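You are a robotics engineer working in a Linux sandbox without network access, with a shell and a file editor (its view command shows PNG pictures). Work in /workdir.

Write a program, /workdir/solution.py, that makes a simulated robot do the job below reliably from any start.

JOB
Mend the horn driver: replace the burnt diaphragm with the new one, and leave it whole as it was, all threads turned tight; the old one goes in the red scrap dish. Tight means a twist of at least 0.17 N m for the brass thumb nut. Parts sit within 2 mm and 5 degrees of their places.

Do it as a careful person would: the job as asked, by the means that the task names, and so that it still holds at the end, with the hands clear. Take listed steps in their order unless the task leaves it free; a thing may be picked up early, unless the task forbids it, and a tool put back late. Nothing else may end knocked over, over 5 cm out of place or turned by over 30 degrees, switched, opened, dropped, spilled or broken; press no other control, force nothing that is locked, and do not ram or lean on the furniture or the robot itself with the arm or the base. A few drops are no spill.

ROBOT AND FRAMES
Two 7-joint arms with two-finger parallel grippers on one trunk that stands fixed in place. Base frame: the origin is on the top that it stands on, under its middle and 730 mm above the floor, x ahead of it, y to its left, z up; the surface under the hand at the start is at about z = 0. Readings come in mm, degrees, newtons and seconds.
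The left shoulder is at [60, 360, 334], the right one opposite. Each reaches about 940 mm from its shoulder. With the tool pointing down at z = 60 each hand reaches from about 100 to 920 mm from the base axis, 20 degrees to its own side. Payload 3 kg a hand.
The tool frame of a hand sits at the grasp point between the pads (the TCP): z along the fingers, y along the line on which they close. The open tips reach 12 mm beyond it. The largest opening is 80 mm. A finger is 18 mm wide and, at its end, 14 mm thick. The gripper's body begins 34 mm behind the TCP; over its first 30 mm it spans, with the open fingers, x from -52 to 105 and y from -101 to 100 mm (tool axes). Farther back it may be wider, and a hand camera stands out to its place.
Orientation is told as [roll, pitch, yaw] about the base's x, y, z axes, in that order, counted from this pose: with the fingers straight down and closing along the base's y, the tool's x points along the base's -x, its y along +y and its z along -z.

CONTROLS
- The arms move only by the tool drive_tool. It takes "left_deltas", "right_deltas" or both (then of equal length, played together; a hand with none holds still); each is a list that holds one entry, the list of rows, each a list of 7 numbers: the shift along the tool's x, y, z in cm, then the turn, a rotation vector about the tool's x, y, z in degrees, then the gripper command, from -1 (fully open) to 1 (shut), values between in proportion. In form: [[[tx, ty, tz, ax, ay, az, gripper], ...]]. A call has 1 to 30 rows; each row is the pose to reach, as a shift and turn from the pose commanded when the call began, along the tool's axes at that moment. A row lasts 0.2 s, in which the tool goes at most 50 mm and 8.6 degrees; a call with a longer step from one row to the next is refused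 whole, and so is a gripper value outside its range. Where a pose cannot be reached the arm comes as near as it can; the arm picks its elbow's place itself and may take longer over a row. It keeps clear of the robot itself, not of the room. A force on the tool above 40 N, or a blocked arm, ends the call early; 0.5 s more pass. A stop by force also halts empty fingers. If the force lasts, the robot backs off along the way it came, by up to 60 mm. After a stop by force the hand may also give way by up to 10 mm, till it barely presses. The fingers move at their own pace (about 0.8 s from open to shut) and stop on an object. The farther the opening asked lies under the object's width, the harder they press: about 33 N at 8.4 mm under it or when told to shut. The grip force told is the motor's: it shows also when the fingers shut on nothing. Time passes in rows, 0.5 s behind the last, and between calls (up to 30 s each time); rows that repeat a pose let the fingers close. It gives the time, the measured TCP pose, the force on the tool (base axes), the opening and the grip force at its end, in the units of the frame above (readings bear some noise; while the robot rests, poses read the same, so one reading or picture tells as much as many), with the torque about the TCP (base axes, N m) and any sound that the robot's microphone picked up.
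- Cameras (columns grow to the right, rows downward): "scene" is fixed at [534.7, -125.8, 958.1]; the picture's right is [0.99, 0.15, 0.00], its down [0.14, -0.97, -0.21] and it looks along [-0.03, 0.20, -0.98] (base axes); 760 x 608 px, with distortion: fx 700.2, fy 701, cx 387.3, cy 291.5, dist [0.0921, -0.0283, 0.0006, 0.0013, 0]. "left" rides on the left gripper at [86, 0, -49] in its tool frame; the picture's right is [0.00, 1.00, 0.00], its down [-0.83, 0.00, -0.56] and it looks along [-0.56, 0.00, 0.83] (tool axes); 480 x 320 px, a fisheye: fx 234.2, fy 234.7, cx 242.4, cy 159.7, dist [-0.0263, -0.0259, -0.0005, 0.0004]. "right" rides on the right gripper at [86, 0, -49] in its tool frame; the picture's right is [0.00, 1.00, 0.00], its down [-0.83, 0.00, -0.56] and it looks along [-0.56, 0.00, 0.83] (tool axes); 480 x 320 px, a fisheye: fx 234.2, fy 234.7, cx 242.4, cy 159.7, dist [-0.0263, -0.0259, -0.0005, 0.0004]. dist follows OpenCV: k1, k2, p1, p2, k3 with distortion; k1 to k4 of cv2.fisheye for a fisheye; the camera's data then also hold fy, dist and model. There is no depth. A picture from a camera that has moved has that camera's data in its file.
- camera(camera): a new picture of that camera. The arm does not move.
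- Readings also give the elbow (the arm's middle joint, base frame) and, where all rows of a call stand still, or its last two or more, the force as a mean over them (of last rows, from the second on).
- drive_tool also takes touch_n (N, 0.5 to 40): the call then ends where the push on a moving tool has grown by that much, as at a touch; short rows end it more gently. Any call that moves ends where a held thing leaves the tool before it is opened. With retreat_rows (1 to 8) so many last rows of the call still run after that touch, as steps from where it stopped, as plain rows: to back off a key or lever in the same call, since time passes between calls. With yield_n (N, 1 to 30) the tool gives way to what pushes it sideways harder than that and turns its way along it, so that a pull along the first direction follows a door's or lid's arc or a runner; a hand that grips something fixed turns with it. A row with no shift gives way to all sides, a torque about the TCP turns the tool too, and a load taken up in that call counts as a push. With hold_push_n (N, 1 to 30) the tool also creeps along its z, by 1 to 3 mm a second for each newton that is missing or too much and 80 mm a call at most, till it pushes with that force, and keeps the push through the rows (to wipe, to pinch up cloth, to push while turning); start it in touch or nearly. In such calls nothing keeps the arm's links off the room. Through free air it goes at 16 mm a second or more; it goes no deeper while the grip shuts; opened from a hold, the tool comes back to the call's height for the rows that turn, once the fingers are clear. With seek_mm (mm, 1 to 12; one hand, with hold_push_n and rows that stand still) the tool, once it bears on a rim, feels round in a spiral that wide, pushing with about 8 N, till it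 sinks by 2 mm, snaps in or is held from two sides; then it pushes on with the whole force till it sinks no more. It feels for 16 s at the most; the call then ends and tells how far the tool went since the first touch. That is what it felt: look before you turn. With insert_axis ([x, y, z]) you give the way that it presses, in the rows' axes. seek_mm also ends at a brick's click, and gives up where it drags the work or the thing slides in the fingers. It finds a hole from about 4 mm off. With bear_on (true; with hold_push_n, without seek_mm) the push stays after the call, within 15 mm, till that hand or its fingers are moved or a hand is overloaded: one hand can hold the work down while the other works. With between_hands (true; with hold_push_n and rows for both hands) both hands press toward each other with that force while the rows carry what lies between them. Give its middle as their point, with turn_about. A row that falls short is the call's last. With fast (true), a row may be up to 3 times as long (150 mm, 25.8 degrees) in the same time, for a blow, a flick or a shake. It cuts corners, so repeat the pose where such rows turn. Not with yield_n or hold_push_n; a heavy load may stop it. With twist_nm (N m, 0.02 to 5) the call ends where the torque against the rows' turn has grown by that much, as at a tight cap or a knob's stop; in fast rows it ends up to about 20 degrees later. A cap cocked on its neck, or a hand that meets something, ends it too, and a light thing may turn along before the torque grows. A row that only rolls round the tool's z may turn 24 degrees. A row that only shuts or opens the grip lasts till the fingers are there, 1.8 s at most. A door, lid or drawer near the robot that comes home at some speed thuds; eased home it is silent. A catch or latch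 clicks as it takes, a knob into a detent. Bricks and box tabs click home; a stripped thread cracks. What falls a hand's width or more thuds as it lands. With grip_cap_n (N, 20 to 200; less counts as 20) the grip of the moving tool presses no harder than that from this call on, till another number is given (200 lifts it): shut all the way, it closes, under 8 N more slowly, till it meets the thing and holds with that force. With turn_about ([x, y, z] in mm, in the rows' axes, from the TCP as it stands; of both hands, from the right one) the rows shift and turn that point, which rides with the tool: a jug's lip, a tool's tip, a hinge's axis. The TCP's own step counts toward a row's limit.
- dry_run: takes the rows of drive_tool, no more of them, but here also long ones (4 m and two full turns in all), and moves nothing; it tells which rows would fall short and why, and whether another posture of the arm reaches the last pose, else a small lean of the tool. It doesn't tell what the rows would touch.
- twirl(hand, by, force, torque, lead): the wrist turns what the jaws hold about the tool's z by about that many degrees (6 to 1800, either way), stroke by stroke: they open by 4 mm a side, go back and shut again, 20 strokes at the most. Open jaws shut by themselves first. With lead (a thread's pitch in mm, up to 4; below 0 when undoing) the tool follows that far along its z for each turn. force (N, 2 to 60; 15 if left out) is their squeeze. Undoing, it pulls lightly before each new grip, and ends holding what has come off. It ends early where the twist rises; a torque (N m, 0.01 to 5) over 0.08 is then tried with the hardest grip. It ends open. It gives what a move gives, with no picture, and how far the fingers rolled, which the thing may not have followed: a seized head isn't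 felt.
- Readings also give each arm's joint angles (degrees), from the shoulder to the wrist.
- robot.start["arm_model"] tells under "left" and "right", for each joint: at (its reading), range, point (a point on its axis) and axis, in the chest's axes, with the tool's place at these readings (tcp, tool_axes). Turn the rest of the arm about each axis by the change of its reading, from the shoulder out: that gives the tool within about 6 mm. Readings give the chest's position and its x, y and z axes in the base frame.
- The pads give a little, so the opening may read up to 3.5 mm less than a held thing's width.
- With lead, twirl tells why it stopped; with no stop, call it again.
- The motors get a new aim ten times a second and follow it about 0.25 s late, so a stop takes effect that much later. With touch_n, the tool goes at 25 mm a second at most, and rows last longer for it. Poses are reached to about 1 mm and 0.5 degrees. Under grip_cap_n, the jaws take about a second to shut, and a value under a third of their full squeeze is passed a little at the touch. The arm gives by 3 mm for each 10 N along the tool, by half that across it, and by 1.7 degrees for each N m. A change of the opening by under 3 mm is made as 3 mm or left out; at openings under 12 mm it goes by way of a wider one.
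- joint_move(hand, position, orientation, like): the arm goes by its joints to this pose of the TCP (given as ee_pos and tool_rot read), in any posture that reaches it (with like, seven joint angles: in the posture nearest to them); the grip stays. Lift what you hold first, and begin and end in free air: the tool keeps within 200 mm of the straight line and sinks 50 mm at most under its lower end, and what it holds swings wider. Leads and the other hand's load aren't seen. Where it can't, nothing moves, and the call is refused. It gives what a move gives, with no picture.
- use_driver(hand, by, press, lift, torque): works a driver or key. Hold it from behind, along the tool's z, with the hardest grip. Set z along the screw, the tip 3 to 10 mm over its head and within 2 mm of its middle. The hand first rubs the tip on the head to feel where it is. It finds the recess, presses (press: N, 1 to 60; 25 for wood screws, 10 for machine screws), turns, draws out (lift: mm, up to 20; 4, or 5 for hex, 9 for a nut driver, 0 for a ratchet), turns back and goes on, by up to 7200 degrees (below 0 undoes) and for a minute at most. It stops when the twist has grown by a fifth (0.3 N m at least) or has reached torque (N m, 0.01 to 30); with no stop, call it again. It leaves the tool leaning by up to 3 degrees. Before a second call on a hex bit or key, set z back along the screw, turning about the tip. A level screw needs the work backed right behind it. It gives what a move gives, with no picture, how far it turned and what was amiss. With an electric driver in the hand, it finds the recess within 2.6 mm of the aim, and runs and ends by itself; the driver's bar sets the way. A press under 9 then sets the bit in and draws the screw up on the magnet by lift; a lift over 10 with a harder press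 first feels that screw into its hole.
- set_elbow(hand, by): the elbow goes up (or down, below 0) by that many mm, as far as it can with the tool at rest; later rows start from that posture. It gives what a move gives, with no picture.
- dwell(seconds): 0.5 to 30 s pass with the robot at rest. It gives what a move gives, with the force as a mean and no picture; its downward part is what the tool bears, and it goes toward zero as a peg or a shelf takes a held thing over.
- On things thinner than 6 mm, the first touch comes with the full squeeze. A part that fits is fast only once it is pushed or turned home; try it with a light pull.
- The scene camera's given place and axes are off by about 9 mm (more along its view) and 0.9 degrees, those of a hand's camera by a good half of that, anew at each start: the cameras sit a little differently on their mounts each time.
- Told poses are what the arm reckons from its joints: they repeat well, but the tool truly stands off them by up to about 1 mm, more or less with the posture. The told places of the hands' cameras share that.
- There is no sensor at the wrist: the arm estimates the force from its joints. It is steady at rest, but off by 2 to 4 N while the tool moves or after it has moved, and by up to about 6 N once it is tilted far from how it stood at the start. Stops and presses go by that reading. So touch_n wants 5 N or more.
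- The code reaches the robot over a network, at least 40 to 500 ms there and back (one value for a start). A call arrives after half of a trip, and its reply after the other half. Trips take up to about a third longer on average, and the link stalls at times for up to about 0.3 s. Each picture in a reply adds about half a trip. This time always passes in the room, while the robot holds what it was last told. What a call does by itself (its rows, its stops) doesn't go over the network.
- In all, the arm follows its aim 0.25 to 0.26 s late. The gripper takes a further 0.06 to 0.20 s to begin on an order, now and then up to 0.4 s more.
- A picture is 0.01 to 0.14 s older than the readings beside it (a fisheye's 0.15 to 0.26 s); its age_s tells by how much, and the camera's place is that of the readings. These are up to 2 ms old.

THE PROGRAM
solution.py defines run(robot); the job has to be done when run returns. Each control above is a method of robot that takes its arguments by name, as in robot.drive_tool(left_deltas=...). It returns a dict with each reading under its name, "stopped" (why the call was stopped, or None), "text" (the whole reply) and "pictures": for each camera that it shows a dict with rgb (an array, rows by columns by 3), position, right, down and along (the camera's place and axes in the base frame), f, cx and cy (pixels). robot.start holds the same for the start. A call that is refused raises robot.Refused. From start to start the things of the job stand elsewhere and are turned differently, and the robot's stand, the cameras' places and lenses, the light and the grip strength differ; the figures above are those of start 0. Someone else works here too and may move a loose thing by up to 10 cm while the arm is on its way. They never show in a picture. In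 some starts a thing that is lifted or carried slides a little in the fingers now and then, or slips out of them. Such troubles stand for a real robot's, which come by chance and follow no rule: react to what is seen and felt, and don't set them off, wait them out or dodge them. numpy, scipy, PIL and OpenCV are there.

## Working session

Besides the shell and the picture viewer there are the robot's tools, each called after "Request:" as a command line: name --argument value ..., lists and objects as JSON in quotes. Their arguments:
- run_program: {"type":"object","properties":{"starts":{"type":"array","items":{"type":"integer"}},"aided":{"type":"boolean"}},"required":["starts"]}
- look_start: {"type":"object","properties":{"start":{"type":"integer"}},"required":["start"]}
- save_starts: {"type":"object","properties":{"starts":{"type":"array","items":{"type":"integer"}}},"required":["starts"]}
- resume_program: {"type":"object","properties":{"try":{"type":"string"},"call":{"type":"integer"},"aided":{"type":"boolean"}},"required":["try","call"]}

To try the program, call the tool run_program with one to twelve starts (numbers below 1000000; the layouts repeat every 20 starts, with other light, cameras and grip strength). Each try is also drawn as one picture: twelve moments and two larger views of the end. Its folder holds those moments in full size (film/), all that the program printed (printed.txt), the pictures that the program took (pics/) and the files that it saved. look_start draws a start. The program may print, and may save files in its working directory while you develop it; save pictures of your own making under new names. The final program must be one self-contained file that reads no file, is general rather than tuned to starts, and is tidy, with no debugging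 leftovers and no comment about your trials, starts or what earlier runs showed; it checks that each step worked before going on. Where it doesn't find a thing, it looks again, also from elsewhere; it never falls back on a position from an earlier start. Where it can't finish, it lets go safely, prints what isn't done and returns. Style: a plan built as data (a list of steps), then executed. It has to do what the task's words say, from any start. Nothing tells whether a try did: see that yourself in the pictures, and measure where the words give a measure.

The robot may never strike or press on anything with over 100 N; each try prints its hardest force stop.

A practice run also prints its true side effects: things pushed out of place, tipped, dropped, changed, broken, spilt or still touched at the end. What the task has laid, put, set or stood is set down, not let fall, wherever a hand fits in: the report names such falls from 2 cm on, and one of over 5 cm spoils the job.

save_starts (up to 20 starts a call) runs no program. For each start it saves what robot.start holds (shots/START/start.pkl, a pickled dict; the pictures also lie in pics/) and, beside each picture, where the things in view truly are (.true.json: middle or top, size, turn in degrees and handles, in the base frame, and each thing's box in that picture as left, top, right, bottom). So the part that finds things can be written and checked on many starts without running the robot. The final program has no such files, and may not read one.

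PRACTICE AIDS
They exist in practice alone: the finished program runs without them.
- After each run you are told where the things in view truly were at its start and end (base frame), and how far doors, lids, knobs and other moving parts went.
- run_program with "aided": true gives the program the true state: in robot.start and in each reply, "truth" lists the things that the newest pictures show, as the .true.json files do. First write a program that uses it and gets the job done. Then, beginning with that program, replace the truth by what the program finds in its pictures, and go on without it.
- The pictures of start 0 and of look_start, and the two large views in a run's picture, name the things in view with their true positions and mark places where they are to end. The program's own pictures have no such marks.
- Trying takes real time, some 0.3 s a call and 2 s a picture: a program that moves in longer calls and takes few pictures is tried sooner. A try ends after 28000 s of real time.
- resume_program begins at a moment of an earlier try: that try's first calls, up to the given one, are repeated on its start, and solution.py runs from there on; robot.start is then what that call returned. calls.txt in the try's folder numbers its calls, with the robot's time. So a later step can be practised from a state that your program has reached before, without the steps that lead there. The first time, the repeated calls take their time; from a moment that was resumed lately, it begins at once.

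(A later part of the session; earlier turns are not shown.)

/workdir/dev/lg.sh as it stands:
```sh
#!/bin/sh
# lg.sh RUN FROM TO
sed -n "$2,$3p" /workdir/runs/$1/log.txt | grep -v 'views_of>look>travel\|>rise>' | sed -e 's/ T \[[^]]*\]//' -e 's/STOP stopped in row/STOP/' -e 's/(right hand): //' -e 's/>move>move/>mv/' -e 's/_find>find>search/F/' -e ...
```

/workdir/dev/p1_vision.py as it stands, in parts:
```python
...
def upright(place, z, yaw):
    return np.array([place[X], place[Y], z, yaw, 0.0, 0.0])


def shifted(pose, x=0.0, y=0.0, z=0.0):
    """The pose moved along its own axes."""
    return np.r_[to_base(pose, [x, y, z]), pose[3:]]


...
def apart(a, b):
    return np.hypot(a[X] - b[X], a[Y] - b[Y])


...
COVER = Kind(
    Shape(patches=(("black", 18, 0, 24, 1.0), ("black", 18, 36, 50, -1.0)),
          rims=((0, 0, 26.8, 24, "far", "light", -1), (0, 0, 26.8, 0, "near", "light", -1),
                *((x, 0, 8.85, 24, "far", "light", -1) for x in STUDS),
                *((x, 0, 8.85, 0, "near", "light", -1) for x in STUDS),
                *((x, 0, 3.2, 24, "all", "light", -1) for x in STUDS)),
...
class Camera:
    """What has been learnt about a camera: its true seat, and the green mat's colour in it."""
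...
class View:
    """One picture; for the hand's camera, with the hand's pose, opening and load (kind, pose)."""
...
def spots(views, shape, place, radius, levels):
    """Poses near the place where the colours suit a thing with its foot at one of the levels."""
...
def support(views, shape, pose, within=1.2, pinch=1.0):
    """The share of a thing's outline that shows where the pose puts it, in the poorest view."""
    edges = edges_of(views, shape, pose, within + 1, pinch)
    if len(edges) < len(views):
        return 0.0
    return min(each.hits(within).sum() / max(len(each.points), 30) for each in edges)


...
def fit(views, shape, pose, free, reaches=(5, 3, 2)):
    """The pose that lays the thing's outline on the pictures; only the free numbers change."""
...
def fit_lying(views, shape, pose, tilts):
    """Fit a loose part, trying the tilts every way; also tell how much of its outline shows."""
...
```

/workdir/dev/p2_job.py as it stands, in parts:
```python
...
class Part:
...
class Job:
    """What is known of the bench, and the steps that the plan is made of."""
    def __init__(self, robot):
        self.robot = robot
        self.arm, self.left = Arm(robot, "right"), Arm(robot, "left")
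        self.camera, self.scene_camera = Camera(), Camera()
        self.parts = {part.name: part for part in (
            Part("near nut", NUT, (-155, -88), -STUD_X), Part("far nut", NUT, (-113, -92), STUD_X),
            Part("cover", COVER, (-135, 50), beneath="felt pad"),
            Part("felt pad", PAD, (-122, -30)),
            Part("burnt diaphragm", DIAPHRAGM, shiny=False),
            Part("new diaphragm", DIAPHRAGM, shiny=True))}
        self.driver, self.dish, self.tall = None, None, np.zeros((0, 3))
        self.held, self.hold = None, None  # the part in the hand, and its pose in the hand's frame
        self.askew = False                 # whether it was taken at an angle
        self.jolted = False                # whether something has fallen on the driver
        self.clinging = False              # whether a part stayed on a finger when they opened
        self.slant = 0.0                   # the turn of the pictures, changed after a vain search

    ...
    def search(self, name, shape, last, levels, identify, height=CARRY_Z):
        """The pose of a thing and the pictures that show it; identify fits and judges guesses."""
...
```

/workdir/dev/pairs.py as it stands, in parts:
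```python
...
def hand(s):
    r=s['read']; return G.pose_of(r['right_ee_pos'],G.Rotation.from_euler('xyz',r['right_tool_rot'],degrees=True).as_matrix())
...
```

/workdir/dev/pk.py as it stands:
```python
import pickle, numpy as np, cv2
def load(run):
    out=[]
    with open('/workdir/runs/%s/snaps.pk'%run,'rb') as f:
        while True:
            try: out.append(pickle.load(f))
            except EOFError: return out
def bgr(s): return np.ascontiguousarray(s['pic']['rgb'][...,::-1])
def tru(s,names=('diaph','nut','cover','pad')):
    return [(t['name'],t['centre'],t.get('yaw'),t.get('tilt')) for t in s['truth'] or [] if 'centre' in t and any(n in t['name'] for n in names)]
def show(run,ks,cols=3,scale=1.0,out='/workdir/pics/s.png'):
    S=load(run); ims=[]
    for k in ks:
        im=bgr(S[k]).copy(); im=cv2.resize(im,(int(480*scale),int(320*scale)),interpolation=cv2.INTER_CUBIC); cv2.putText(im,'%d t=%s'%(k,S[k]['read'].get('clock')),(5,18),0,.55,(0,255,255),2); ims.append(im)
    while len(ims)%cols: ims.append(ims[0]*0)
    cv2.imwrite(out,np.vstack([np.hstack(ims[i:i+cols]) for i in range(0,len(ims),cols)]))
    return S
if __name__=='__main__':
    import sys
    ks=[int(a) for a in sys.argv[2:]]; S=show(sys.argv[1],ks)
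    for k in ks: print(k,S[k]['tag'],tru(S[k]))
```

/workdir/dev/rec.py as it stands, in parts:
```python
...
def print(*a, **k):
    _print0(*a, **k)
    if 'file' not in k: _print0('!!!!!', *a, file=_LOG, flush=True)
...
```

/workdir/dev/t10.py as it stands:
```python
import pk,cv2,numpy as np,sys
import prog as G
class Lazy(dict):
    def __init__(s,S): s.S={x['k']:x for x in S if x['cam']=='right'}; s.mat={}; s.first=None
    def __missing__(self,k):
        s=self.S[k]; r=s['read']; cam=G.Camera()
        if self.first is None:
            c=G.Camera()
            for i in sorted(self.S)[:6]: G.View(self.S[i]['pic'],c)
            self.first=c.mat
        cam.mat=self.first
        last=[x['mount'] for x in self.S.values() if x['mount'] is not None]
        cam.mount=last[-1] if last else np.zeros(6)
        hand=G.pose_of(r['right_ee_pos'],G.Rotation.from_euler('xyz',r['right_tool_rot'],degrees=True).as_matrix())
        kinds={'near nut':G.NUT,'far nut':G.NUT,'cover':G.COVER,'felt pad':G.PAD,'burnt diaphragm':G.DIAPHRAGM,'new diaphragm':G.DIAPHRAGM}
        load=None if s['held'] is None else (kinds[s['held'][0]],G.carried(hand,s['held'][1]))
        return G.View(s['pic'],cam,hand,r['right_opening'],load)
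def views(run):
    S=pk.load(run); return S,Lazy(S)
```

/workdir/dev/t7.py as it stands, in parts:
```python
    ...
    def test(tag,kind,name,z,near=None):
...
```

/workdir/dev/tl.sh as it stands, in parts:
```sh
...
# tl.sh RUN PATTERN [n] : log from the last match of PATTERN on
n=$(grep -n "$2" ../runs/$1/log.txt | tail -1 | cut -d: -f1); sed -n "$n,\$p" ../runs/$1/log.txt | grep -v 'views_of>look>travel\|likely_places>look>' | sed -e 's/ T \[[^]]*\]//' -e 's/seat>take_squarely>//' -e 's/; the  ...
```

View /workdir/pics/s.png

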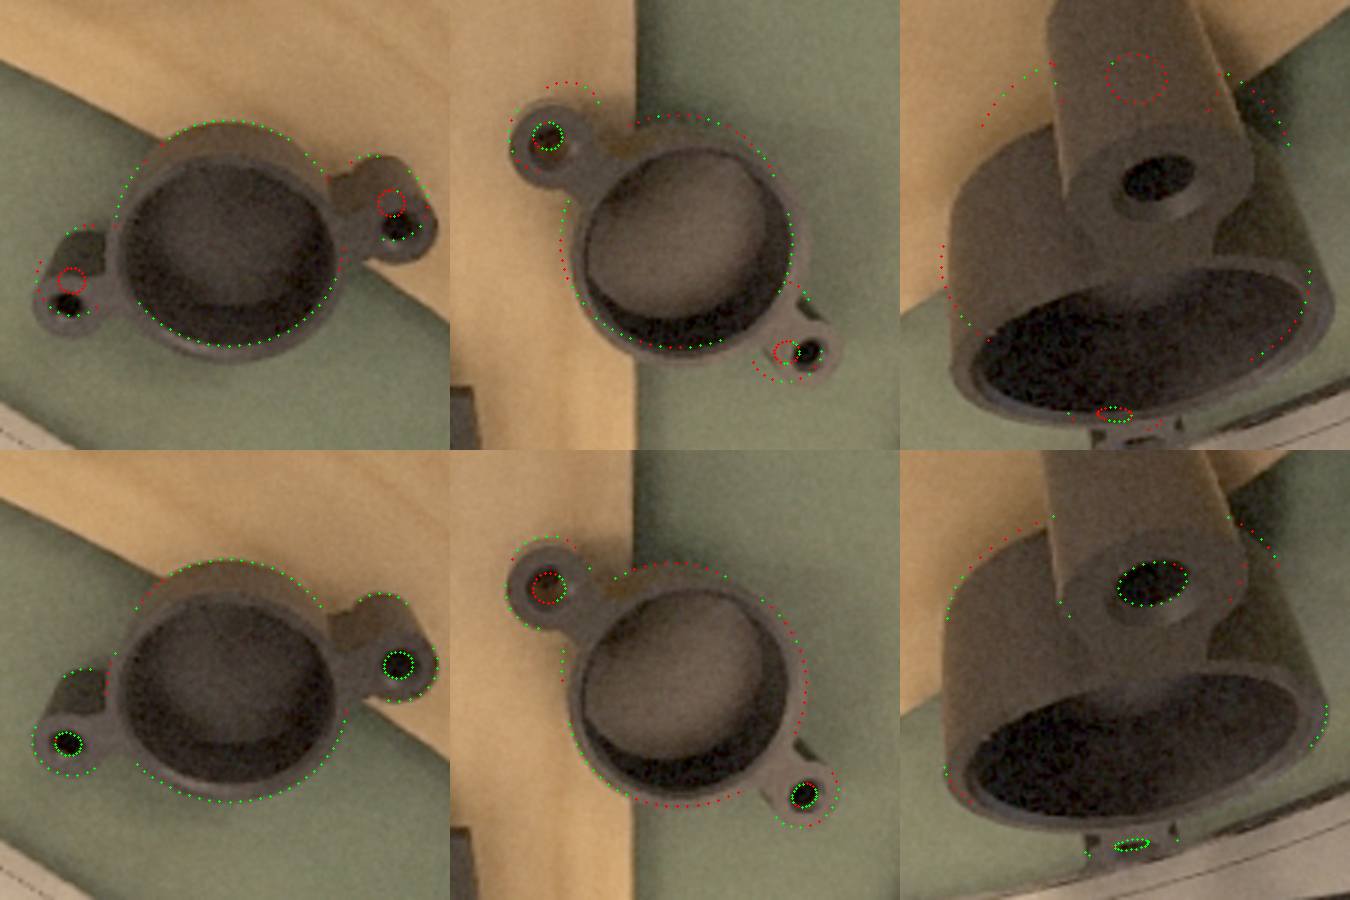

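```bash
cd /workdir/dev; cat pairs.py; cat t42.py; ls -la pairs_*.pkl; ls ../runs | tr '\n' ' '; df -h /workdir | tail -1
```

```text
"""all recorded view pairs aimed at a part -> pairs_<kind>.pkl"""
import pk,numpy as np,sys,pickle,glob,os
import prog as G
KIND={'new diaphragm':'DIAPHRAGM','burnt diaphragm':'DIAPHRAGM','felt pad':'PAD','driver cover':'COVER','brass thumb nut':'NUT'}
def hand(s):
    r=s['read']; return G.pose_of(r['right_ee_pos'],G.Rotation.from_euler('xyz',r['right_tool_rot'],degrees=True).as_matrix())
def pairs(run):
    S=pk.load(run); out=[]; k=0; cam=G.Camera()
    for s in S[1:7]: G.View(s['pic'],cam)
    while k<len(S)-1:
        a,b=S[k],S[k+1]
        if 'views_of' in a['tag'] and a['tag']==b['tag'] and 'find>' in a['tag'] and a['truth']:
            h=hand(b); aim=G.shifted(G.upright(h,0,h[3]),x=-30)
            ts=[t for t in b['truth'] if t['name'] in KIND and G.apart(t['centre'],aim)<20]
            if ts:
                t=max(ts,key=lambda t:t['centre'][2])
                third=[S[k+2]] if k+2<len(S) and 'reach_for' in S[k+2]['tag'] else []
                out.append(dict(run=run,k=k,name=t['name'],kind=KIND[t['name']],true=t,raw=[(s['pic'],hand(s),s['read']['right_opening']) for s in [a,b]+third],mat=cam.mat,driver=b['driver'],mount=b['mount'],tdriver=[u for u in b['truth'] if 'magnet' in u['name']]))
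            k+=2
        else: k+=1
    return out
def get(kind):
    for p in pickle.load(open('/workdir/dev/pairs_%s.pkl'%kind,'rb')):
        cam=G.Camera(); cam.mat=p['mat']; cam.mount=p['mount']
        V=[G.View(pic,cam,h,o) for pic,h,o in p['raw']]
        yield dict(p,views=V[:2],third=V[2:])
if __name__=='__main__':
    P=[p for pat in sys.argv[1:] for r in sorted(glob.glob('/workdir/runs/'+pat)) for p in pairs(os.path.basename(r))]
    for k in set(KIND.values()):
        Q=[p for p in P if p['kind']==k]; print(k,len(Q)); pickle.dump(Q,open('pairs_%s.pkl'%k,'wb'))
import t10,pk,re,time,numpy as np,prog as G,sys
np.set_printoptions(precision=1,suppress=True,linewidth=170)
for run,kind,name in (('018_start22',G.NUT,'nut'),('018_start24',G.NUT,'nut'),('018_start26',G.COVER,'cover')):
    S,V=t10.views(run); L=open('../runs/%s/log.txt'%run).read().split('#### DROP')[-1]
    ks=[int(k) for k in re.findall(r'PIC (\d+) \S*views_of',L)]; n=0
    for k in ks[::2]:
        t=[t for t in S[k+1]['truth'] if name in t['name'] and t['tilt']>30]
        if not t: continue
        c=np.array(t[0]['centre']); vs=[V[k],V[k+1]]; place=G.shifted(G.upright(vs[1].hand,9,vs[1].hand[3]),x=-30)
        if G.apart(place,c)>60: continue
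        n+=1
        if n>4: break
        sp=G.spots(vs,kind.shape,G.turned_to(place,45),60,range(0,100,9))
        print(run,k,'true',c,t[0]['tilt'],'place off',round(G.apart(place,c)))
        for g in sp:
            t0=time.time(); pose,share=G.fit_lying(vs,kind.lying_shape,g,(25,55,85))
            print('   spot',g[:3],'->',G.to_base(pose,(0,0,kind.height/2))-c,pose[3:],'tilt',round(G.tilt_of(pose)),'s %.2f c %.2f t %.1f'%(share,G.coloured(vs,pose,*kind.shape.patches[0][:4]),time.time()-t0))
-rw-r--r-- 1 agent agent  35084383 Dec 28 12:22 pairs_COVER.pkl
-rw-r--r-- 1 agent agent  52168371 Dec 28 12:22 pairs_DIAPHRAGM.pkl
-rw-r--r-- 1 agent agent 129718495 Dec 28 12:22 pairs_NUT.pkl
-rw-r--r-- 1 agent agent  37853783 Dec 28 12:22 pairs_PAD.pkl
002_start0 003_start0 004_start0 004_start12 005_start14 005_start18 005_start2 005_start5 005_start7 005_start9 006_start1 006_start14 006_start9 008_start20 008_start21 008_start22 008_start23 008_start24 008_start25 008_start26 008_start27 008_start28 008_start29 008_start30 008_start31 009_start20 010_start20 011_start32 011_start33 011_start34 011_start35 011_start36 011_start37 011_start38 011_start39 011_start40 011_start42 012_start41 012_start43 012_start44 012_start45 012_start46 012_start47 012_start48 012_start49 012_start50 012_start52 012_start53 012_start55 013_start56 013_start57 013_start58 013_start59 013_start60 013_start61 013_start62 013_start63 013_start64 013_start65 013_start66 013_start70 014_start61 015_start61 016_start61 017_start61 018_start20 018_start21 018_start22 018_start23 018_start24 018_start25 018_start26 018_start27 018_start28 018_start29 018_start30 018_start31 019_start30 020_start67 020_start68 020_start69 020_start71 020_start72 020_start73 020_start74 020_start75 020_start76 020_start77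 020_start78 020_start86 /dev/vda        252G  6.7G   75G   9% /
```

```bash
cd /workdir/dev; cat > cases.py <<'E'
"""view pairs on which a part was found in the runs -> cases/<kind>/<run>_<k>.pk"""
import pk,t10,re,os,glob,sys,pickle,numpy as np,prog as G
K={'near nut':'NUT','far nut':'NUT','cover':'COVER','felt pad':'PAD','burnt diaphragm':'DIAPHRAGM','new diaphragm':'DIAPHRAGM'}
def collect(run):
    S,V=t10.views(run); last=[]; dropped=set(); V[S[3]['k']] if S[3]['cam']=='right' else V[S[4]['k']]
    for l in open('../runs/%s/log.txt'%run):
        m=re.search(r'PIC (\d+) \S*find>search>views_of',l)
        if m: last=(last+[int(m.group(1))])[-2:]
        m=re.search(r'the (.*) slipped out',l)
        if m: dropped.add(m.group(1))
        m=re.search(r'FOUND s=(\S+) c=\S+ (.*?) (UPTURNED)? \[([^\]]*)\](.*)',l)
        if m and len(last)==2:
            name=m.group(2).strip(); t=re.search(r"true \[([^\]]*)\] yaw (\S+) tilt (\S+)",m.group(5)); s=S[last[1]]
            c=dict(run=run,k=last[0],name=name,share=float(m.group(1)),up=bool(m.group(3)),pose=np.array(eval(m.group(4))),dropped=name in dropped,
                   true=t and (np.array(eval(t.group(1))),eval(t.group(2)),eval(t.group(3))),driver=s['driver'],parts=s['parts'],mat=V.first,mount=s['mount'],
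                   raw=[(S[k]['pic'],V[k].hand,V[k].opening) for k in last])
            os.makedirs('cases/'+K[name],exist_ok=True); pickle.dump(c,open('cases/%s/%s_%03d.pk'%(K[name],run,last[0]),'wb'))
def get(kind,test=lambda c:True,pat='*'):
    for f in sorted(glob.glob('cases/%s/%s.pk'%(kind,pat))):
        c=pickle.load(open(f,'rb'))
        if test(c):
            cam=G.Camera(); cam.mat=c['mat']; cam.mount=c['mount']; c['views']=[G.View(p,cam,h,o) for p,h,o in c['raw']]; yield c
def find(c,dropped=None):
    j=G.Job.__new__(G.Job); j.driver=c['driver']; j.dish=None; j.held=None; j.slant=0; j.tall=np.zeros((0,3))
    j.parts={n:G.Part(n,getattr(G,K[n]),pose=p,seat_x={'near nut':-39,'far nut':39}.get(n,0),shiny={'new':True,'bur':False}.get(n[:3])) for n,p in c['parts'].items()}
    part=j.parts[c['name']]; part.dropped=c['dropped'] if dropped is None else dropped; vs=c['views']
    place=G.shifted(G.upright(vs[1].hand,9,vs[1].hand[3]),x=-30)
    if part.pose is not None and G.apart(part.pose,place)<3: place=part.pose
    j.likely_places=lambda s,l:[place]; j.views_of=lambda p,h:vs
    try: j.find(part)
    except G.Trouble: return j,None
    return j,part
if __name__=='__main__':
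    for pat in sys.argv[1:]:
        for r in sorted(glob.glob('../runs/'+pat)):
            try: collect(os.path.basename(r))
            except Exception as e: print(r,repr(e))
E
python cases.py '013_*' '017_*' '018_*' '020_*'; for k in cases/*; do echo $k $(ls $k | wc -l); done
cat > t46.py <<'E'
import cases,numpy as np,prog as G,dataclasses as D,sys
np.set_printoptions(precision=2,suppress=True,linewidth=170)
R=[]
for c in cases.get('COVER'):
    if c['pose'][2]>50 and not c['dropped']: continue
    pose=c['pose'] if c['run']!='020_start72' or not c['dropped'] else np.array([282.1,36.4,6.8,94,-7.8,-5.6])
    row=[]
    for k in (0,1,2,3):
        for v in c['views']: v.channels['x']=v.channels['light']+k*v.channels['tint']
        sh=D.replace(G.COVER.shape,rims=tuple(r[:5]+('x',-1) if r[4]!='all' else r for r in G.COVER.shape.rims))
        row.append(G.support(c['views'],sh,pose))
    R.append(row)
    if c['dropped'] or row[0]<.8: print(c['run'],c['k'],c['up'],pose,np.array(row))
print(len(R),np.mean(R,0),np.min(R,0))
E
python t46.py
```

```text
cases/COVER 81
cases/DIAPHRAGM 114
cases/NUT 209
cases/PAD 128
018_start21 79 False [285.1 -52.6   9.6  44.4   0.    0. ] [0.98 0.98 0.97 0.97]
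018_start21 83 False [285.9 -51.6   9.6  44.7   0.    0. ] [0.97 0.97 0.97 0.97]
018_start21 86 False [285.3 -52.1   9.6  45.    0.    0. ] [0.98 0.98 0.98 0.98]
018_start21 90 False [285.3 -51.2   9.6  45.2   0.    0. ] [0.97 0.97 0.97 0.97]
018_start21 96 False [417.    7.4  55.6  44.8   0.    0. ] [0.64 0.64 0.64 0.63]
018_start22 59 False [287.5 -51.2   9.4  44.6   0.    0. ] [0.98 0.98 0.98 0.98]
018_start22 63 False [287.5 -50.2   9.4  44.7   0.    0. ] [0.98 0.98 0.98 0.98]
018_start22 69 False [419.    8.2  55.4  44.6   0.    0. ] [0.62 0.6  0.6  0.6 ]
020_start72 58 False [282.1  36.4   6.8  94.   -7.8  -5.6] [0.5  0.57 0.66 0.68]
020_start72 61 False [282.1  36.4   6.8  94.   -7.8  -5.6] [0.54 0.56 0.66 0.72]
020_start72 64 False [282.1  36.4   6.8  94.   -7.8  -5.6] [0.47 0.51 0.58 0.61]
020_start72 67 False [282.1  36.4   6.8  94.   -7.8  -5.6] [0.53 0.58 0.64 0.66]
020_start72 70 False [282.1  36.4   6.8  94.   -7.8  -5.6] [0.5  0.61 0.66 0.68]
020_start72 73 False [282.1  36.4   6.8  94.   -7.8  -5.6] [0.49 0.52 0.53 0.58]
020_start72 76 False [282.1  36.4   6.8  94.   -7.8  -5.6] [0.53 0.58 0.65 0.69]
40 [0.86 0.87 0.88 0.89] [0.47 0.51 0.53 0.58]
```

```bash
cd /workdir/dev; cat > t47.py <<'E'
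import cases,numpy as np,prog as G,dataclasses as D,sys,time,t10
np.set_printoptions(precision=2,suppress=True,linewidth=170)
true=np.array([282.1,36.4,6.8,94,-7.8,-5.6])
C=list(cases.get('COVER',lambda c:c['dropped'],'020_start72*'))[:4]
for r in (22.5,23,23.5,24,24.5):
    sh=D.replace(G.COVER.shape,rims=((0,0,r,24,'all','light',-1),)); print(r,[round(G.support(c['views'],sh,true,0.7),2) for c in C])
for k in (0,3):
  for hollow in (0,1):
    sh=D.replace(G.COVER.shape,rims=tuple(r[:5]+('x',-1) if r[4]!='all' else r for r in G.COVER.shape.rims)+((0,0,23.7,24,'all','light',-1),)*hollow)
    for c in C:
        vs=c['views']
        for v in vs: v.channels['x']=v.channels['light']+k*v.channels['tint']
        place=G.shifted(G.upright(vs[1].hand,9,vs[1].hand[3]),x=-30)
        out=[]
        for g in [place]+G.spots(vs,sh,place,60,range(0,100,9))[:1]:
            t0=time.time(); p,s=G.fit_lying(vs,sh,g,(25,)); out+=[p,round(s,2),round(time.time()-t0)]
        print(k,hollow,c['k'],*out)
E
python t47.py
```

```text
22.5 [np.float64(0.43), np.float64(0.32), np.float64(0.41), np.float64(0.43)]
23 [np.float64(0.32), np.float64(0.12), np.float64(0.32), np.float64(0.42)]
23.5 [np.float64(0.07), np.float64(0.17), np.float64(0.38), np.float64(0.28)]
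24 [np.float64(0.38), np.float64(0.33), np.float64(0.38), np.float64(0.3)]
24.5 [np.float64(0.34), np.float64(0.44), np.float64(0.18), np.float64(0.21)]
0 0 58 [280.24  36.55  -2.22  91.38  -2.29   5.75] 0.54 6 [282.09  37.09   5.64  90.91   4.84 -12.73] 0.52 6
0 0 61 [277.26  40.95  -2.33  99.12   5.25  15.89] 0.53 7 [284.03  39.19   0.87  95.4   -0.24  -7.09] 0.55 6
0 0 64 [276.9   41.39  -1.98  99.28   5.85  16.68] 0.57 6 [281.27  34.48   2.74  97.99 -11.63  -9.92] 0.55 6
0 0 67 [278.36  40.64  -1.58  98.91   4.23  12.23] 0.54 6 [280.55  36.88  -1.77  92.13  -3.57   4.94] 0.52 6
0 1 58 [282.06  36.15   6.26  93.91  -7.3   -5.86] 0.62 8 [282.05  36.14   6.27  93.88  -7.31  -5.82] 0.63 7
0 1 61 [282.14  36.28   5.55  93.7   -6.71  -5.77] 0.69 6 [282.18  36.31   5.49  93.67  -6.66  -5.87] 0.68 6
0 1 64 [281.87  36.61   5.45  93.83  -6.8   -5.65] 0.63 8 [281.87  36.6    5.45  93.83  -6.83  -5.63] 0.63 8
0 1 67 [281.91  36.47   6.08  93.76  -7.06  -5.65] 0.68 7 [281.94  36.49   6.14  93.75  -7.04  -5.67] 0.69 8
3 0 58 [277.6   40.82  -1.66  98.54   4.81  14.03] 0.59 6 [282.27  36.59   7.09  94.08  -7.32  -6.46] 0.7 8
3 0 61 [280.63  36.88  -2.32  92.63  -3.84   5.03] 0.52 5 [282.48  36.64   6.86  93.99  -7.26  -6.9 ] 0.75 6
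3 0 64 [277.06  41.31  -1.85  99.1    5.83  16.18] 0.57 6 [277.42  42.64   1.35  98.74  12.53  19.36] 0.53 7
3 0 67 [279.04  40.97  -1.96  99.11   5.34  10.51] 0.6 5 [282.25  36.92   7.42  93.93  -7.17  -6.88] 0.72 4
3 1 58 [282.25  36.36   6.68  93.84  -6.94  -6.29] 0.7 6 [282.28  36.39   6.79  93.89  -6.99  -6.29] 0.67 6
3 1 61 [282.16  36.38   5.61  93.72  -6.6   -6.03] 0.73 6 [282.14  36.36   5.59  93.73  -6.65  -6.03] 0.75 6
3 1 64 [281.98  36.76   5.7   93.76  -6.62  -5.91] 0.72 6 [281.99  36.79   5.81  93.73  -6.58  -5.89] 0.74 6
3 1 67 [282.18  36.68   6.75  93.79  -6.98  -6.22] 0.69 6 [282.15  36.62   6.54  93.81  -7.    -6.21] 0.73 6
```

```bash
cd /workdir/dev; for f in ../runs/{008,011,012,013,020}_*/log.txt; do grep -B1 'slipped out' $f | grep -v '^--' | awk -v r=$(basename $(dirname $f)) '/!!!!!/{print r, p, "|", $2,$3,$4; next}{p=$4" "$5" "; for(i=6;i<=NF;i++) if($i ~ /^\[/){p=p $i $(i+1) $(i+2); break}}'; done | cut -c1-200; grep -h '!!!!!' ../runs/{011,012,013,020}_*/log.txt | sed 's/.*: //' | sort | uniq -c | sort -rn
```

```text
011_start35 park>lay_aside>look_before>look>travel>move>move 5 [424.1,-116.3,134.8] | park far nut:
011_start36 park>lay_aside>look_before>look>travel>move>move 5 [424.7,-117.9,135.4] | park far nut:
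011_start38 park>lay_aside>look_before>look>travel>move>move 4 [337.0,-109.9,134.9] | park cover: the
011_start38 seat>find_driver>search>views_of>look>travel>move>move 17 [415.3,21.0,135.1] | seat felt pad:
011_start38 seat>take>rise>move>move 8 [372.2,-165.4,134.8] | seat near nut:
012_start44 park>lay_aside>look_before>look>travel>move>move 5 [391.3,-143.8,135.1] | park near nut:
012_start44 park>lay_aside>set_down>travel>move>move 3 [403.5,-138.0,135.0] | park far nut:
012_start46 park>lay_aside>look_before>look>travel>move>move 5 [424.9,-110.7,135.4] | park far nut:
012_start46 park>lay_aside>set_down>travel>move>move 20 [352.4,-99.7,107.9] | park felt pad:
012_start48 park>lay_aside>look_before>look>rise>move>move 3 [390.3,-20.8,135.1] | park near nut:
012_start48 park>lay_aside>set_down>travel>move>move 3 [284.7,-55.6,134.8] | park cover: the
012_start52 seat>take>rise>move>move 8 [352.0,-102.5,134.2] | seat felt pad:
012_start53 park>lay_aside>look_before>look>travel>move>move 20 [390.4,-66.7,135.1] | park near nut:
012_start53 park>lay_aside>look_before>look>travel>move>move 5 [390.5,-144.4,135.1] | park near nut:
012_start53 park>take>rise>move>move 9 [390.2,-144.2,86.8] | park near nut:
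012_start53 park>lay_aside>set_down>travel>move>move 3 [351.7,-100.2,135.6] | park felt pad:
013_start58 seat>find_driver>search>views_of>look>travel>move>move 17 [366.3,-53.3,134.5] | seat felt pad:
013_start62 park>lay_aside>look_before>look>travel>move>move 20 [390.0,-103.5,135.4] | park near nut:
013_start66 park>lay_aside>look_before>look>travel>move>move 20 [425.1,-91.0,135.4] | park far nut:
013_start66 seat>travel>move>move 4 [389.6,-19.9,134.8] | seat near nut:
020_start67 seat>take_squarely>lay_aside>set_down>travel>move>move 20 [536.6,-114.5,115.9] | seat new diaphragm:
020_start67 seat>take_squarely>take>rise>move>move 9 [554.3,-109.5,135.2] | seat new diaphragm:
020_start68 park>lay_aside>bare_places>look_before>look>travel>move>move 20 [390.5,-103.8,135.3] | park near nut:
020_start72 seat>find_driver>search>views_of>look>travel>move>move 17 [413.2,22.7,134.8] | seat cover: the
020_start77 park>lay_aside>bare_places>look_before>look>travel>move>move 5 [425.1,-107.7,135.1] | park far nut:
     35 !!!!! The horn driver is mended.
     11 there is no bare place for the cover
     11 the near nut does not sit in its place
     10 the new diaphragm was not found
      9 the near nut slipped out of the fingers
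      8 the burnt diaphragm was not found
      7 the fingers met something on the way to the cover
      6 the far nut slipped out of the fingers
      5 there is no bare place for the near nut
      5 the hand did not get where it was sent
      5 the fingers met something on the way to the felt pad
      5 the felt pad slipped out of the fingers
      5 the felt pad lies off the middle
      4 the cover is no longer where it was
      3 the cover slipped out of the fingers
      2 the new diaphragm slipped out of the fingers
      2 the fingers did not get hold of the felt pad
      2 the far nut is no longer where it was
      2 seat felt pad, centre felt pad, seat cover, seat near nut, tighten near nut, seat far nut, tighten far nut, inspect burnt diaphragm
      2 park cover, park felt pad, scrap burnt diaphragm, seat new diaphragm, seat felt pad, seat cover, seat near nut, tighten near nut, seat far nut, tighten far nut, inspect burnt diaphragm
      1 tighten near nut, seat far nut, tighten far nut, inspect burnt diaphragm
      1 the new diaphragm is no longer where it was
      1 the new diaphragm does not go into its place
      1 the fingers lost the near nut
      1 the felt pad is stuck
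      1 the felt pad is no longer where it was
      1 the felt pad has slid down or bears on something
      1 the felt pad does not sit in its place
      1 the felt pad does not go into its place
      1 the cover does not go into its place
      1 seat new diaphragm, seat felt pad, seat cover, seat near nut, tighten near nut, seat far nut, tighten far nut, inspect burnt diaphragm
      1 seat new diaphragm, seat felt pad, centre felt pad, seat cover, seat near nut, tighten near nut, seat far nut, tighten far nut, inspect burnt diaphragm
      1 seat near nut, tighten near nut, seat far nut, tighten far nut, inspect burnt diaphragm
      1 seat cover, seat near nut, tighten near nut, seat far nut, tighten far nut, inspect burnt diaphragm
      1 scrap burnt diaphragm, seat new diaphragm, seat felt pad, centre felt pad, seat cover, seat near nut, tighten near nut, seat far nut, tighten far nut, inspect burnt diaphragm
      1 row 19 steps farther than a row can; nothing moved
      1 park near nut, unscrew far nut, park far nut, park cover, park felt pad, scrap burnt diaphragm, seat new diaphragm, seat felt pad, centre felt pad, seat cover, seat near nut, tighten near nut, seat far nut, tighten far nut, inspect burnt diaphragm
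```

```bash
cd /workdir/dev; cat > t48.py <<'E'
import t10,glob,os,numpy as np,prog as G
np.set_printoptions(precision=2,suppress=True,linewidth=170)
R={}
for r in sorted(glob.glob('../runs/020_*'))+sorted(glob.glob('../runs/013_*'))[:6]:
    run=os.path.basename(r); S,V=t10.views(run)
    for i,s in enumerate(S):
        if 'measure_slide' in s['tag'] and 'find_driver' in S[i-2]['tag']:
            before=S[i-2]['driver']; after=s['driver']; v=V[s['k']]
            one=G.fit([v],G.MAGNET,before,(0,1,3),(3,2))
            R.setdefault(s['held'][0],[]).append(np.r_[(before-after)[[0,1,3]],(one-after)[[0,1,3]],G.support([v],G.MAGNET,before),G.apart(one,before)])
for n,a in R.items():
    a=np.array(a); print(n,len(a),'mean',a.mean(0),'\n     sd',a.std(0),'\n     max',abs(a).max(0),'min s',a[:,6].min())
E
python t48.py; for r in ../runs/020_*; do echo $(basename $r) $(grep -c '>seek' $r/log.txt) $(awk '/=====/{s=$2" "$3" "$4} />seek/{printf "%s; ", s}' $r/log.txt); done
```

```text
new diaphragm 18 mean [-0.07 -0.03  0.02  0.02  0.07 -0.    1.    0.24] 
     sd [0.13 0.16 0.1  0.12 0.13 0.09 0.01 0.13] 
     max [0.26 0.43 0.26 0.36 0.34 0.25 1.   0.6 ] min s 0.9833333333333333
felt pad 15 mean [ 0.05 -0.06  0.05  0.03  0.02  0.04  0.99  0.18] 
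     sd [0.12 0.12 0.17 0.1  0.14 0.15 0.01 0.09] 
     max [0.3  0.33 0.54 0.21 0.33 0.43 1.   0.36] min s 0.9830508474576272
cover 14 mean [ 0.03 -0.06  0.02  0.01  0.03  0.    1.    0.23] 
     sd [0.11 0.18 0.17 0.08 0.09 0.15 0.01 0.08] 
     max [0.19 0.39 0.52 0.16 0.15 0.46 1.   0.38] min s 0.981651376146789
near nut 14 mean [-0.05 -0.05  0.09 -0.08  0.04  0.03  0.98  0.21] 
     sd [0.18 0.14 0.26 0.14 0.15 0.25 0.01 0.12] 
     max [0.4  0.25 0.73 0.4  0.28 0.55 1.   0.38] min s 0.9516129032258065
far nut 14 mean [ 0.1   0.05  0.02 -0.02  0.09 -0.07  0.96  0.24] 
     sd [0.13 0.17 0.19 0.14 0.24 0.26 0.07 0.2 ] 
     max [0.35 0.47 0.43 0.3  0.68 0.58 1.   0.82] min s 0.7083333333333334
020_start67 1 seat near nut;
020_start68 0
020_start69 1 seat new diaphragm;
020_start71 0
020_start72 1 seat new diaphragm;
020_start73 0
020_start74 1 seat near nut;
020_start75 1 seat near nut;
020_start76 0
020_start77 1 seat new diaphragm;
020_start78 0
020_start86 1 seat new diaphragm;
```

```bash
cd /workdir/dev; for r in 67 69 72 74 75 77 86; do echo "--- $r"; n=$(grep -n '>seek' ../runs/020_start$r/log.txt | head -1 | cut -d: -f1); ./lg.sh 020_start$r $((n-9)) $((n+1)) 330 | grep -v 'PIC\|HELD' | sed 's/j \[[^]]*\]//'; done; echo; grep -B3 -A3 'passed its\|40 N' ../runs/020_start78/log.txt | cut -c1-300 | head -20
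```

```text
--- 67
    DRIVER [416.2, 6.8, 0.4, 45.1, 0.0, 0.0] None mount [0.8, -2.2, 1.3, -0.3, -0.2, -0.0]
    HOLD [0.5, 0.0, -13.4, 0.0, 0.0, 0.1]
322 t 668.9 seat>travel>mv 4  [387.9, -21.5, 134.6] [0.0, 0.1, 45.1] F [0.8, -1.0, 0.8] op 23.8 18.4   
323 t 670.5 seat>travel>mv 5 {t10} [388.2, -21.8, 117.4] [0.1, -0.3, 44.7] F [0.3, -0.7, 0.2] op 23.8 18.3   
324 t 672.5 seat>mv 7 {t6} [388.3, -21.2, 109.9] [0.1, -0.3, 44.6] F [1.3, -1.7, -0.3] op 23.8 18.3   
325 t 674.9 seat>mv 14 {t6} [388.4, -21.3, 101.0] [0.1, -0.3, 44.7] F [0.9, 0.8, 2.4] op 23.8 18.6  STOP 9 touch
326 t 680.5 seat>seek 2 {'hold_push_n': 8, 'seek_mm': 4} [388.2, -22.9, 100.8] [0.1, -0.4, 44.6] F [1.3, -3.7, 1.1] op 23.8 18.2  STOP 2 it sank and bears again, or is held from two sides
327 t 681.9 seat>release>jaws 1  [388.2, -22.9, 100.7] [0.1, -0.4, 44.7] F [1.7, 0.1, 0.2] op 36.8 0.1   
--- 69
    DRIVER [416.7, 6.9, 0.7, 44.9, 0.0, 0.0] None mount [-3.3, -2.7, 5.4, -0.3, -0.1, 0.7]
    HOLD [0.2, 0.0, -18.1, 0.0, 0.0, 0.1]
178 t 464.1 seat>travel>mv 3  [416.2, 6.8, 135.2] [0.1, 0.1, 44.8] F [-0.2, 0.1, -1.7] op 43.0 18.7   
179 t 467.2 seat>travel>mv 11 {t10} [416.0, 6.5, 86.2] [0.1, 0.1, 44.8] F [0.6, -1.8, -0.8] op 43.0 19.6   
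180 t 469.5 seat>mv 7 {t6} [416.6, 7.0, 78.3] [0.1, 0.1, 44.8] F [0.3, -1.3, -0.5] op 43.0 19.5   
181 t 472.0 seat>mv 13 {t6} [416.6, 6.4, 70.5] [0.1, 0.1, 44.8] F [-0.5, -1.0, -0.7] op 43.0 19.0  STOP 9 touch
182 t 478.2 seat>seek 2 {'hold_push_n': 8, 'seek_mm': 4} [418.2, 6.8, 67.5] [0.0, -0.4, 45.1] F [-1.3, 1.0, -0.6] op 42.1 20.0  STOP 2 it sank and bears again, or is held from two sides
183 t 479.4 seat>release>jaws 1  [418.3, 6.6, 67.4] [0.0, -0.4, 45.0] F [-0.6, 0.2, -1.6] op 56.2 0.1   
--- 72
    DRIVER [416.6, 8.5, 0.6, 44.9, 0.0, 0.0] None mount [-7.0, 0.4, 9.0, 0.3, 0.2, -0.4]
    HOLD [-0.4, 0.0, -18.6, 0.0, 0.0, -0.1]
182 t 472.2 seat>travel>mv 2  [417.4, 9.2, 134.4] [0.1, 0.1, 44.8] F [-0.1, 1.6, 0.4] op 42.6 20.2   
183 t 475.3 seat>travel>mv 11 {t10} [417.2, 9.1, 86.1] [0.1, 0.1, 44.8] F [-1.0, 0.0, 1.6] op 42.6 19.6   
184 t 477.6 seat>mv 7 {t6} [417.2, 8.8, 78.0] [0.1, 0.1, 44.8] F [-1.9, 0.5, 1.2] op 42.6 19.8   
185 t 480.2 seat>mv 13 {t6} [417.6, 9.1, 71.6] [0.1, 0.1, 44.8] F [-1.5, -0.7, 0.9] op 42.6 19.9  STOP 8 touch
186 t 488.6 seat>seek 2 {'hold_push_n': 8, 'seek_mm': 4} [416.7, 8.0, 67.5] [0.0, 0.3, 46.1] F [-2.3, 1.2, 1.2] op 42.1 18.5  STOP 2 it sank and bears again, or is held from two sides
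187 t 489.9 seat>release>jaws 1  [416.7, 8.0, 67.5] [0.0, 0.2, 46.1] F [-1.6, 1.0, 0.5] op 56.1 0.1   
--- 74
    HOLD [-0.5, 0.0, -14.3, 0.0, 0.0, -0.2]
285 t 605.4 seat>travel>mv 4  [391.6, -20.7, 134.6] [0.0, 0.2, 45.1] F [-0.6, 0.6, -0.4] op 24.1 18.4   
286 t 607.0 seat>travel>mv 5 {t10} [391.1, -19.9, 119.2] [0.0, 0.2, 45.1] F [0.1, 0.4, 1.6] op 24.1 18.1   
287 t 608.9 seat>mv 7 {t6} [391.3, -20.8, 110.8] [0.0, 0.2, 45.1] F [-0.9, 0.3, 0.5] op 24.1 18.7   
288 t 609.9 seat>settle>move 2  [390.6, -19.9, 110.4] [0.0, 0.2, 45.1] F [1.0, -0.2, -0.1] op 24.1 18.9   
289 t 610.9 seat>settle>move 2  [390.0, -20.6, 110.7] [0.0, 0.2, 45.1] F [1.7, -0.4, 0.5] op 24.1 19.2   
290 t 613.0 seat>mv 14 {t6} [390.2, -21.0, 105.3] [0.0, 0.2, 45.1] F [0.1, -0.3, 0.3] op 24.1 18.6  STOP 7 touch
291 t 618.4 seat>seek 2 {'hold_push_n': 8, 'seek_mm': 4} [390.7, -20.3, 99.4] [0.0, 0.1, 45.8] F [1.6, 2.6, 0.0] op 23.7 18.9  STOP 2 it sank and bears again, or is held from two sides
292 t 619.3 seat>release>jaws 1  [390.1, -20.8, 99.4] [0.0, 0.1, 45.8] F [0.2, 0.2, 0.1] op 36.8 0.0   
--- 75
    HOLD [0.1, 0.0, -14.0, 0.0, 0.0, -0.0]
320 t 714.5 seat>travel>mv 4  [389.5, -20.7, 134.7] [0.0, -0.2, 44.6] F [-0.6, -0.5, -0.3] op 23.8 21.3   
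321 t 716.1 seat>travel>mv 5 {t10} [389.6, -20.3, 118.2] [0.0, -0.2, 44.7] F [0.0, -1.3, -0.5] op 23.8 20.6   
322 t 718.2 seat>mv 7 {t6} [389.6, -20.1, 110.2] [0.0, -0.2, 44.7] F [0.3, -1.6, 0.1] op 23.8 20.8   
323 t 719.2 seat>settle>move 2  [389.5, -21.0, 110.2] [0.0, -0.2, 44.7] F [0.7, -1.4, 0.3] op 23.8 21.2   
324 t 720.3 seat>settle>move 2  [390.4, -21.1, 111.1] [0.0, -0.2, 44.7] F [0.6, -2.0, -0.2] op 23.8 20.7   
325 t 722.4 seat>mv 14 {t6} [390.6, -20.5, 105.2] [0.0, -0.2, 44.7] F [0.4, -2.3, -0.5] op 23.8 20.7  STOP 7 touch
326 t 725.0 seat>seek 2 {'hold_push_n': 8, 'seek_mm': 4} [390.0, -20.4, 99.2] [-0.1, -0.2, 44.7] F [0.2, -2.3, 0.5] op 23.8 21.0  STOP 2 it sank and bears again, or is held from two sides
327 t 726.0 seat>release>jaws 1  [390.0, -20.4, 99.1] [-0.1, -0.2, 44.7] F [-0.1, -2.4, 0.1] op 36.7 0.2   
--- 77
    DRIVER [416.4, 5.6, 0.1, 45.1, 0.0, 0.0] None mount [3.6, 0.2, 3.0, -0.4, 0.3, -0.7]
    HOLD [0.2, 0.0, -20.9, 0.0, 0.0, -0.2]
197 t 479.3 seat>travel>mv 3  [416.1, 6.1, 134.3] [-0.2, 0.3, 44.9] F [1.3, 1.0, 0.8] op 41.8 19.8   
198 t 482.2 seat>travel>mv 11 {t10} [416.3, 5.6, 86.8] [-0.2, 0.3, 44.9] F [0.1, 1.0, 2.0] op 41.8 19.8   
199 t 484.4 seat>mv 7 {t6} [416.0, 5.9, 79.3] [-0.2, 0.3, 44.9] F [1.3, 0.4, 3.3] op 41.8 19.1   
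200 t 485.5 seat>settle>move 2  [416.6, 5.3, 79.3] [-0.2, 0.3, 44.9] F [1.0, 0.5, 2.8] op 41.8 19.4   
201 t 486.9 seat>mv 13 {t6} [416.2, 5.2, 78.5] [-0.2, 0.3, 44.9] F [0.8, 0.5, 3.1] op 41.8 19.5  STOP 3 touch
202 t 489.6 seat>seek 2 {'hold_push_n': 8, 'seek_mm': 4} [414.7, 4.1, 72.8] [1.0, -0.5, 45.5] F [-0.7, -0.4, 2.5] op 41.8 19.6  STOP 2 it sank and bears again, or is held from two sides
!!!!! seat new diaphragm: the new diaphragm does not go into its place
--- 86
    HOLD [0.5, 0.0, -18.5, 0.0, 0.0, -0.2]
178 t 467.6 seat>travel>mv 3  [416.4, 7.8, 135.1] [0.0, 0.1, 45.0] F [1.5, 0.9, -0.4] op 42.8 18.6   
179 t 470.7 seat>travel>mv 11 {t10} [415.6, 7.9, 85.7] [0.0, 0.1, 45.0] F [0.5, -0.6, 0.4] op 42.8 19.0   
180 t 473.0 seat>mv 7 {t6} [415.9, 7.6, 77.9] [0.0, 0.1, 45.0] F [0.9, -1.9, 0.8] op 42.8 18.9   
181 t 474.3 seat>settle>move 2  [416.0, 5.9, 77.7] [0.0, 0.1, 45.0] F [1.0, -1.5, 0.8] op 42.8 19.1   
182 t 475.6 seat>settle>move 2  [415.8, 7.6, 77.7] [0.0, 0.1, 45.0] F [1.3, -2.3, -0.1] op 42.8 19.0   
183 t 478.1 seat>mv 13 {t6} [416.2, 7.1, 72.6] [0.0, 0.1, 45.0] F [0.1, -1.1, 0.9] op 42.8 18.7  STOP 7 touch
184 t 480.6 seat>seek 2 {'hold_push_n': 8, 'seek_mm': 4} [415.3, 5.2, 67.4] [0.1, 0.1, 45.1] F [0.3, -1.0, 1.9] op 42.5 20.1  STOP 2 the force on the tool passed its limit at 40 N (the readings are from after the stop)
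185 t 481.9 seat>release>jaws 1  [415.3, 5.1, 67.4] [0.1, 0.1, 45.1] F [0.2, -1.0, 0.9] op 56.4 0.1   

180 t 476.1 seat>move>move 7 {'touch_n': 6} [416.4, 7.6, 78.1] [-0.2, -0.1, 44.7] F [1.0, -2.1, -0.9] T [0.2, 0.13, 0.03] op 42.2 18.8 j [134, -16, 25, 12]  
181 t 477.4 seat>settle>move 2  [416.9, 6.5, 77.9] [-0.2, -0.1, 44.7] F [0.5, -1.9, -0.5] T [0.1, 0.16, -0.1] op 42.2 19.6 j [134, -16, 25, 12]  
182 t 478.8 seat>settle>move 2  [417.1, 7.8, 77.8] [-0.2, -0.1, 44.7] F [0.7, -0.8, -0.9] T [0.01, 0.04, -0.14] op 42.2 18.7 j [134, -16, 26, 12]  
183 t 481.7 seat>move>move 13 {'touch_n': 6} [416.9, 8.1, 67.6] [-0.2, 0.0, 44.7] F [1.3, -1.9, 0.0] T [0.23, 0.21, -0.08] op 42.2 19.0 j [134, -16, 24, 13] STOP stopped in row 11 (right hand): the force on the tool passed its limit at 40 N (the readings are from after the stop); the commanded pose 
184 t 483.0 seat>release>jaws 1  [416.9, 8.1, 67.6] [-0.2, 0.0, 44.7] F [1.6, -1.5, -0.3] T [0.19, 0.22, -0.08] op 56.2 0.1 j [134, -16, 24, 13]  
185 t 484.9 seat>release>move>move 5  [416.8, 7.7, 92.0] [-0.2, 0.0, 44.7] F [-0.9, -2.3, -0.6] T [0.27, 0.12, -0.3] op 56.2 0.0 j [134, -14, 27, 11]  
186 t 487.0 seat>release>jaws 1 {'grip_cap_n': 21.0} [416.7, 7.7, 91.8] [-0.2, 0.0, 44.7] F [-0.6, -2.3, -0.8] T [0.28, 0.14, -0.3] op 32.2 0.0 j [134, -14, 27, 11]  
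```

```bash
cd /workdir/dev; for r in 71 77 69; do echo "--- $r"; awk '/===== tighten near/,/===== seat far/' ../runs/020_start$r/log.txt | grep -v PIC | sed -e 's/ F \[[^]]*\]//' -e 's/_find>find>search/F/' | cut -c1-220 | head -16 | tail -9; done; python - <<'E'
import pickle
s=pickle.load(open('/workdir/shots/0/start.pkl','rb'))
print([j['range'] for j in (s['arm_model']['right']['joints'] if 'joints' in s['arm_model']['right'] else [])])
E
```

```text
--- 71
380 t 886.1 tighten>reach_for>move>move 6 {'touch_n': 6} [388.7, -21.1, 99.9] [-0.2, 0.0, 44.6] T [0.19, 0.19, 0.14] op 40.9 0.0 j [138, 58, 42, -38]  
    REACHED near nut  [388.8, -20.9, 85.7, 44.9, 0.0, 0.0]
381 t 892.6 tighten>stroke 22 {'grip_cap_n': 21.0} [388.4, -20.4, 99.4] [0.1, -0.1, -49.6] T [0.11, 0.09, -0.02] op 24.4 20.9 j [137, 70, 53, 50]  
382 t 899.8 tighten>stroke 26 {'grip_cap_n': 21.0} [388.5, -20.6, 98.1] [0.1, 0.0, -49.5] T [0.01, 0.21, 0.19] op 23.8 19.0 j [137, 70, 53, 50]  
383 t 906.9 tighten>stroke 26 {'grip_cap_n': 21.0} [389.0, -21.1, 97.8] [0.0, -0.1, -49.6] T [0.21, 0.22, 0.15] op 23.8 18.9 j [137, 70, 53, 50]  
384 t 914.1 tighten>stroke 26 {'grip_cap_n': 21.0} [388.6, -20.5, 96.7] [0.1, -0.5, -49.5] T [0.02, 0.01, 0.18] op 24.4 20.6 j [137, 70, 53, 50]  
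385 t 921.3 tighten>stroke 26 {'grip_cap_n': 21.0} [388.8, -21.0, 95.7] [0.1, 0.1, -49.6] T [-0.07, 0.07, 0.01] op 24.1 19.4 j [137, 71, 53, 49]  
386 t 928.7 tighten>stroke 26 {'grip_cap_n': 21.0} [388.7, -20.9, 95.3] [0.0, -0.2, -49.4] T [0.09, 0.12, 0.28] op 23.8 19.5 j [136, 71, 53, 49]  
387 t 935.9 tighten>stroke 26 {'grip_cap_n': 21.0} [388.5, -20.6, 94.1] [0.0, 0.0, -49.6] T [0.03, 0.12, 0.08] op 24.1 18.9 j [136, 71, 53, 49]  
--- 77
362 t 818.2 tighten>reach_for>move>move 6 {'touch_n': 6} [388.9, -22.7, 99.5] [0.0, -0.2, 45.5] T [0.07, -0.18, 0.0] op 40.0 0.0 j [143, 9, 24, -6]  
363 t 819.3 tighten>reach_for>settle>move 2  [389.3, -21.4, 99.7] [0.0, -0.2, 45.5] T [0.17, -0.25, 0.01] op 40.0 0.1 j [143, 9, 24, -6]  
364 t 820.4 tighten>reach_for>settle>move 2  [389.1, -22.7, 99.7] [0.0, -0.2, 45.5] T [0.12, -0.09, -0.01] op 40.0 0.1 j [143, 8, 24, -6]  
    REACHED near nut  [389.2, -22.2, 85.1, 45.3, 0.0, 0.0]
365 t 826.7 tighten>stroke 22 {'grip_cap_n': 21.0} [388.3, -21.3, 98.6] [0.0, 0.2, -49.4] T [0.02, -0.16, 0.16] op 23.7 19.3 j [142, 20, 26, 81]  
366 t 834.3 tighten>stroke 26 {'grip_cap_n': 21.0} [389.2, -22.3, 97.8] [0.0, 0.0, -49.2] T [0.06, -0.15, 0.0] op 24.4 19.2 j [142, 18, 25, 82]  
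367 t 841.5 tighten>stroke 26 {'grip_cap_n': 21.0} [389.5, -22.4, 96.9] [-0.2, -0.1, -49.2] T [0.11, 0.01, 0.11] op 24.4 18.0 j [142, 18, 25, 82]  
368 t 848.7 tighten>stroke 26 {'grip_cap_n': 21.0} [389.5, -22.4, 96.4] [-0.2, -0.2, -49.3] T [0.08, -0.19, -0.02] op 23.7 19.5 j [142, 20, 25, 81]  
369 t 855.8 tighten>stroke 26 {'grip_cap_n': 21.0} [389.2, -22.1, 95.4] [-0.2, -0.3, -49.1] T [-0.06, -0.03, 0.04] op 24.4 19.0 j [142, 20, 25, 81]  
--- 69
299 t 729.8 tighten>reach_for>move>move 6 {'touch_n': 6} [389.4, -22.1, 100.1] [0.0, 0.1, 44.8] T [0.23, -0.02, -0.04] op 40.0 0.0 j [143, -13, 25, 10]  
300 t 731.1 tighten>reach_for>settle>move 2  [389.9, -21.5, 100.1] [0.0, 0.1, 44.8] T [0.25, 0.03, -0.02] op 40.0 0.1 j [142, -13, 25, 10]  
301 t 732.4 tighten>reach_for>settle>move 2  [389.9, -21.5, 100.1] [0.0, 0.1, 44.8] T [0.25, 0.03, -0.02] op 40.0 0.0 j [142, -13, 25, 10]  
    REACHED near nut  [389.9, -22.0, 85.7, 44.9, 0.0, 0.0]
302 t 739.1 tighten>stroke 22 {'grip_cap_n': 21.0} [389.7, -21.7, 98.8] [0.1, 0.2, -49.7] T [0.08, 0.12, -0.02] op 24.5 21.1 j [143, -4, 24, 98]  
303 t 746.8 tighten>stroke 26 {'grip_cap_n': 21.0} [389.8, -21.9, 97.5] [-0.1, -0.1, -49.2] T [0.29, 0.0, -0.04] op 23.8 17.5 j [143, -4, 24, 98]  
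304 t 754.1 tighten>stroke 26 {'grip_cap_n': 21.0} [389.8, -21.8, 97.0] [0.1, -0.1, -49.5] T [0.05, -0.11, -0.03] op 23.8 20.3 j [143, -4, 24, 98]  
305 t 761.3 tighten>stroke 26 {'grip_cap_n': 21.0} [390.2, -22.5, 96.9] [0.1, 0.1, -49.2] T [0.09, 0.15, -0.13] op 23.8 20.1 j [143, -3, 24, 97]  
306 t 768.6 tighten>stroke 26 {'grip_cap_n': 21.0} [389.9, -21.8, 95.4] [-0.1, -0.2, -49.2] T [0.17, 0.03, 0.06] op 24.3 18.4 j [143, -4, 24, 98]  
[]
```

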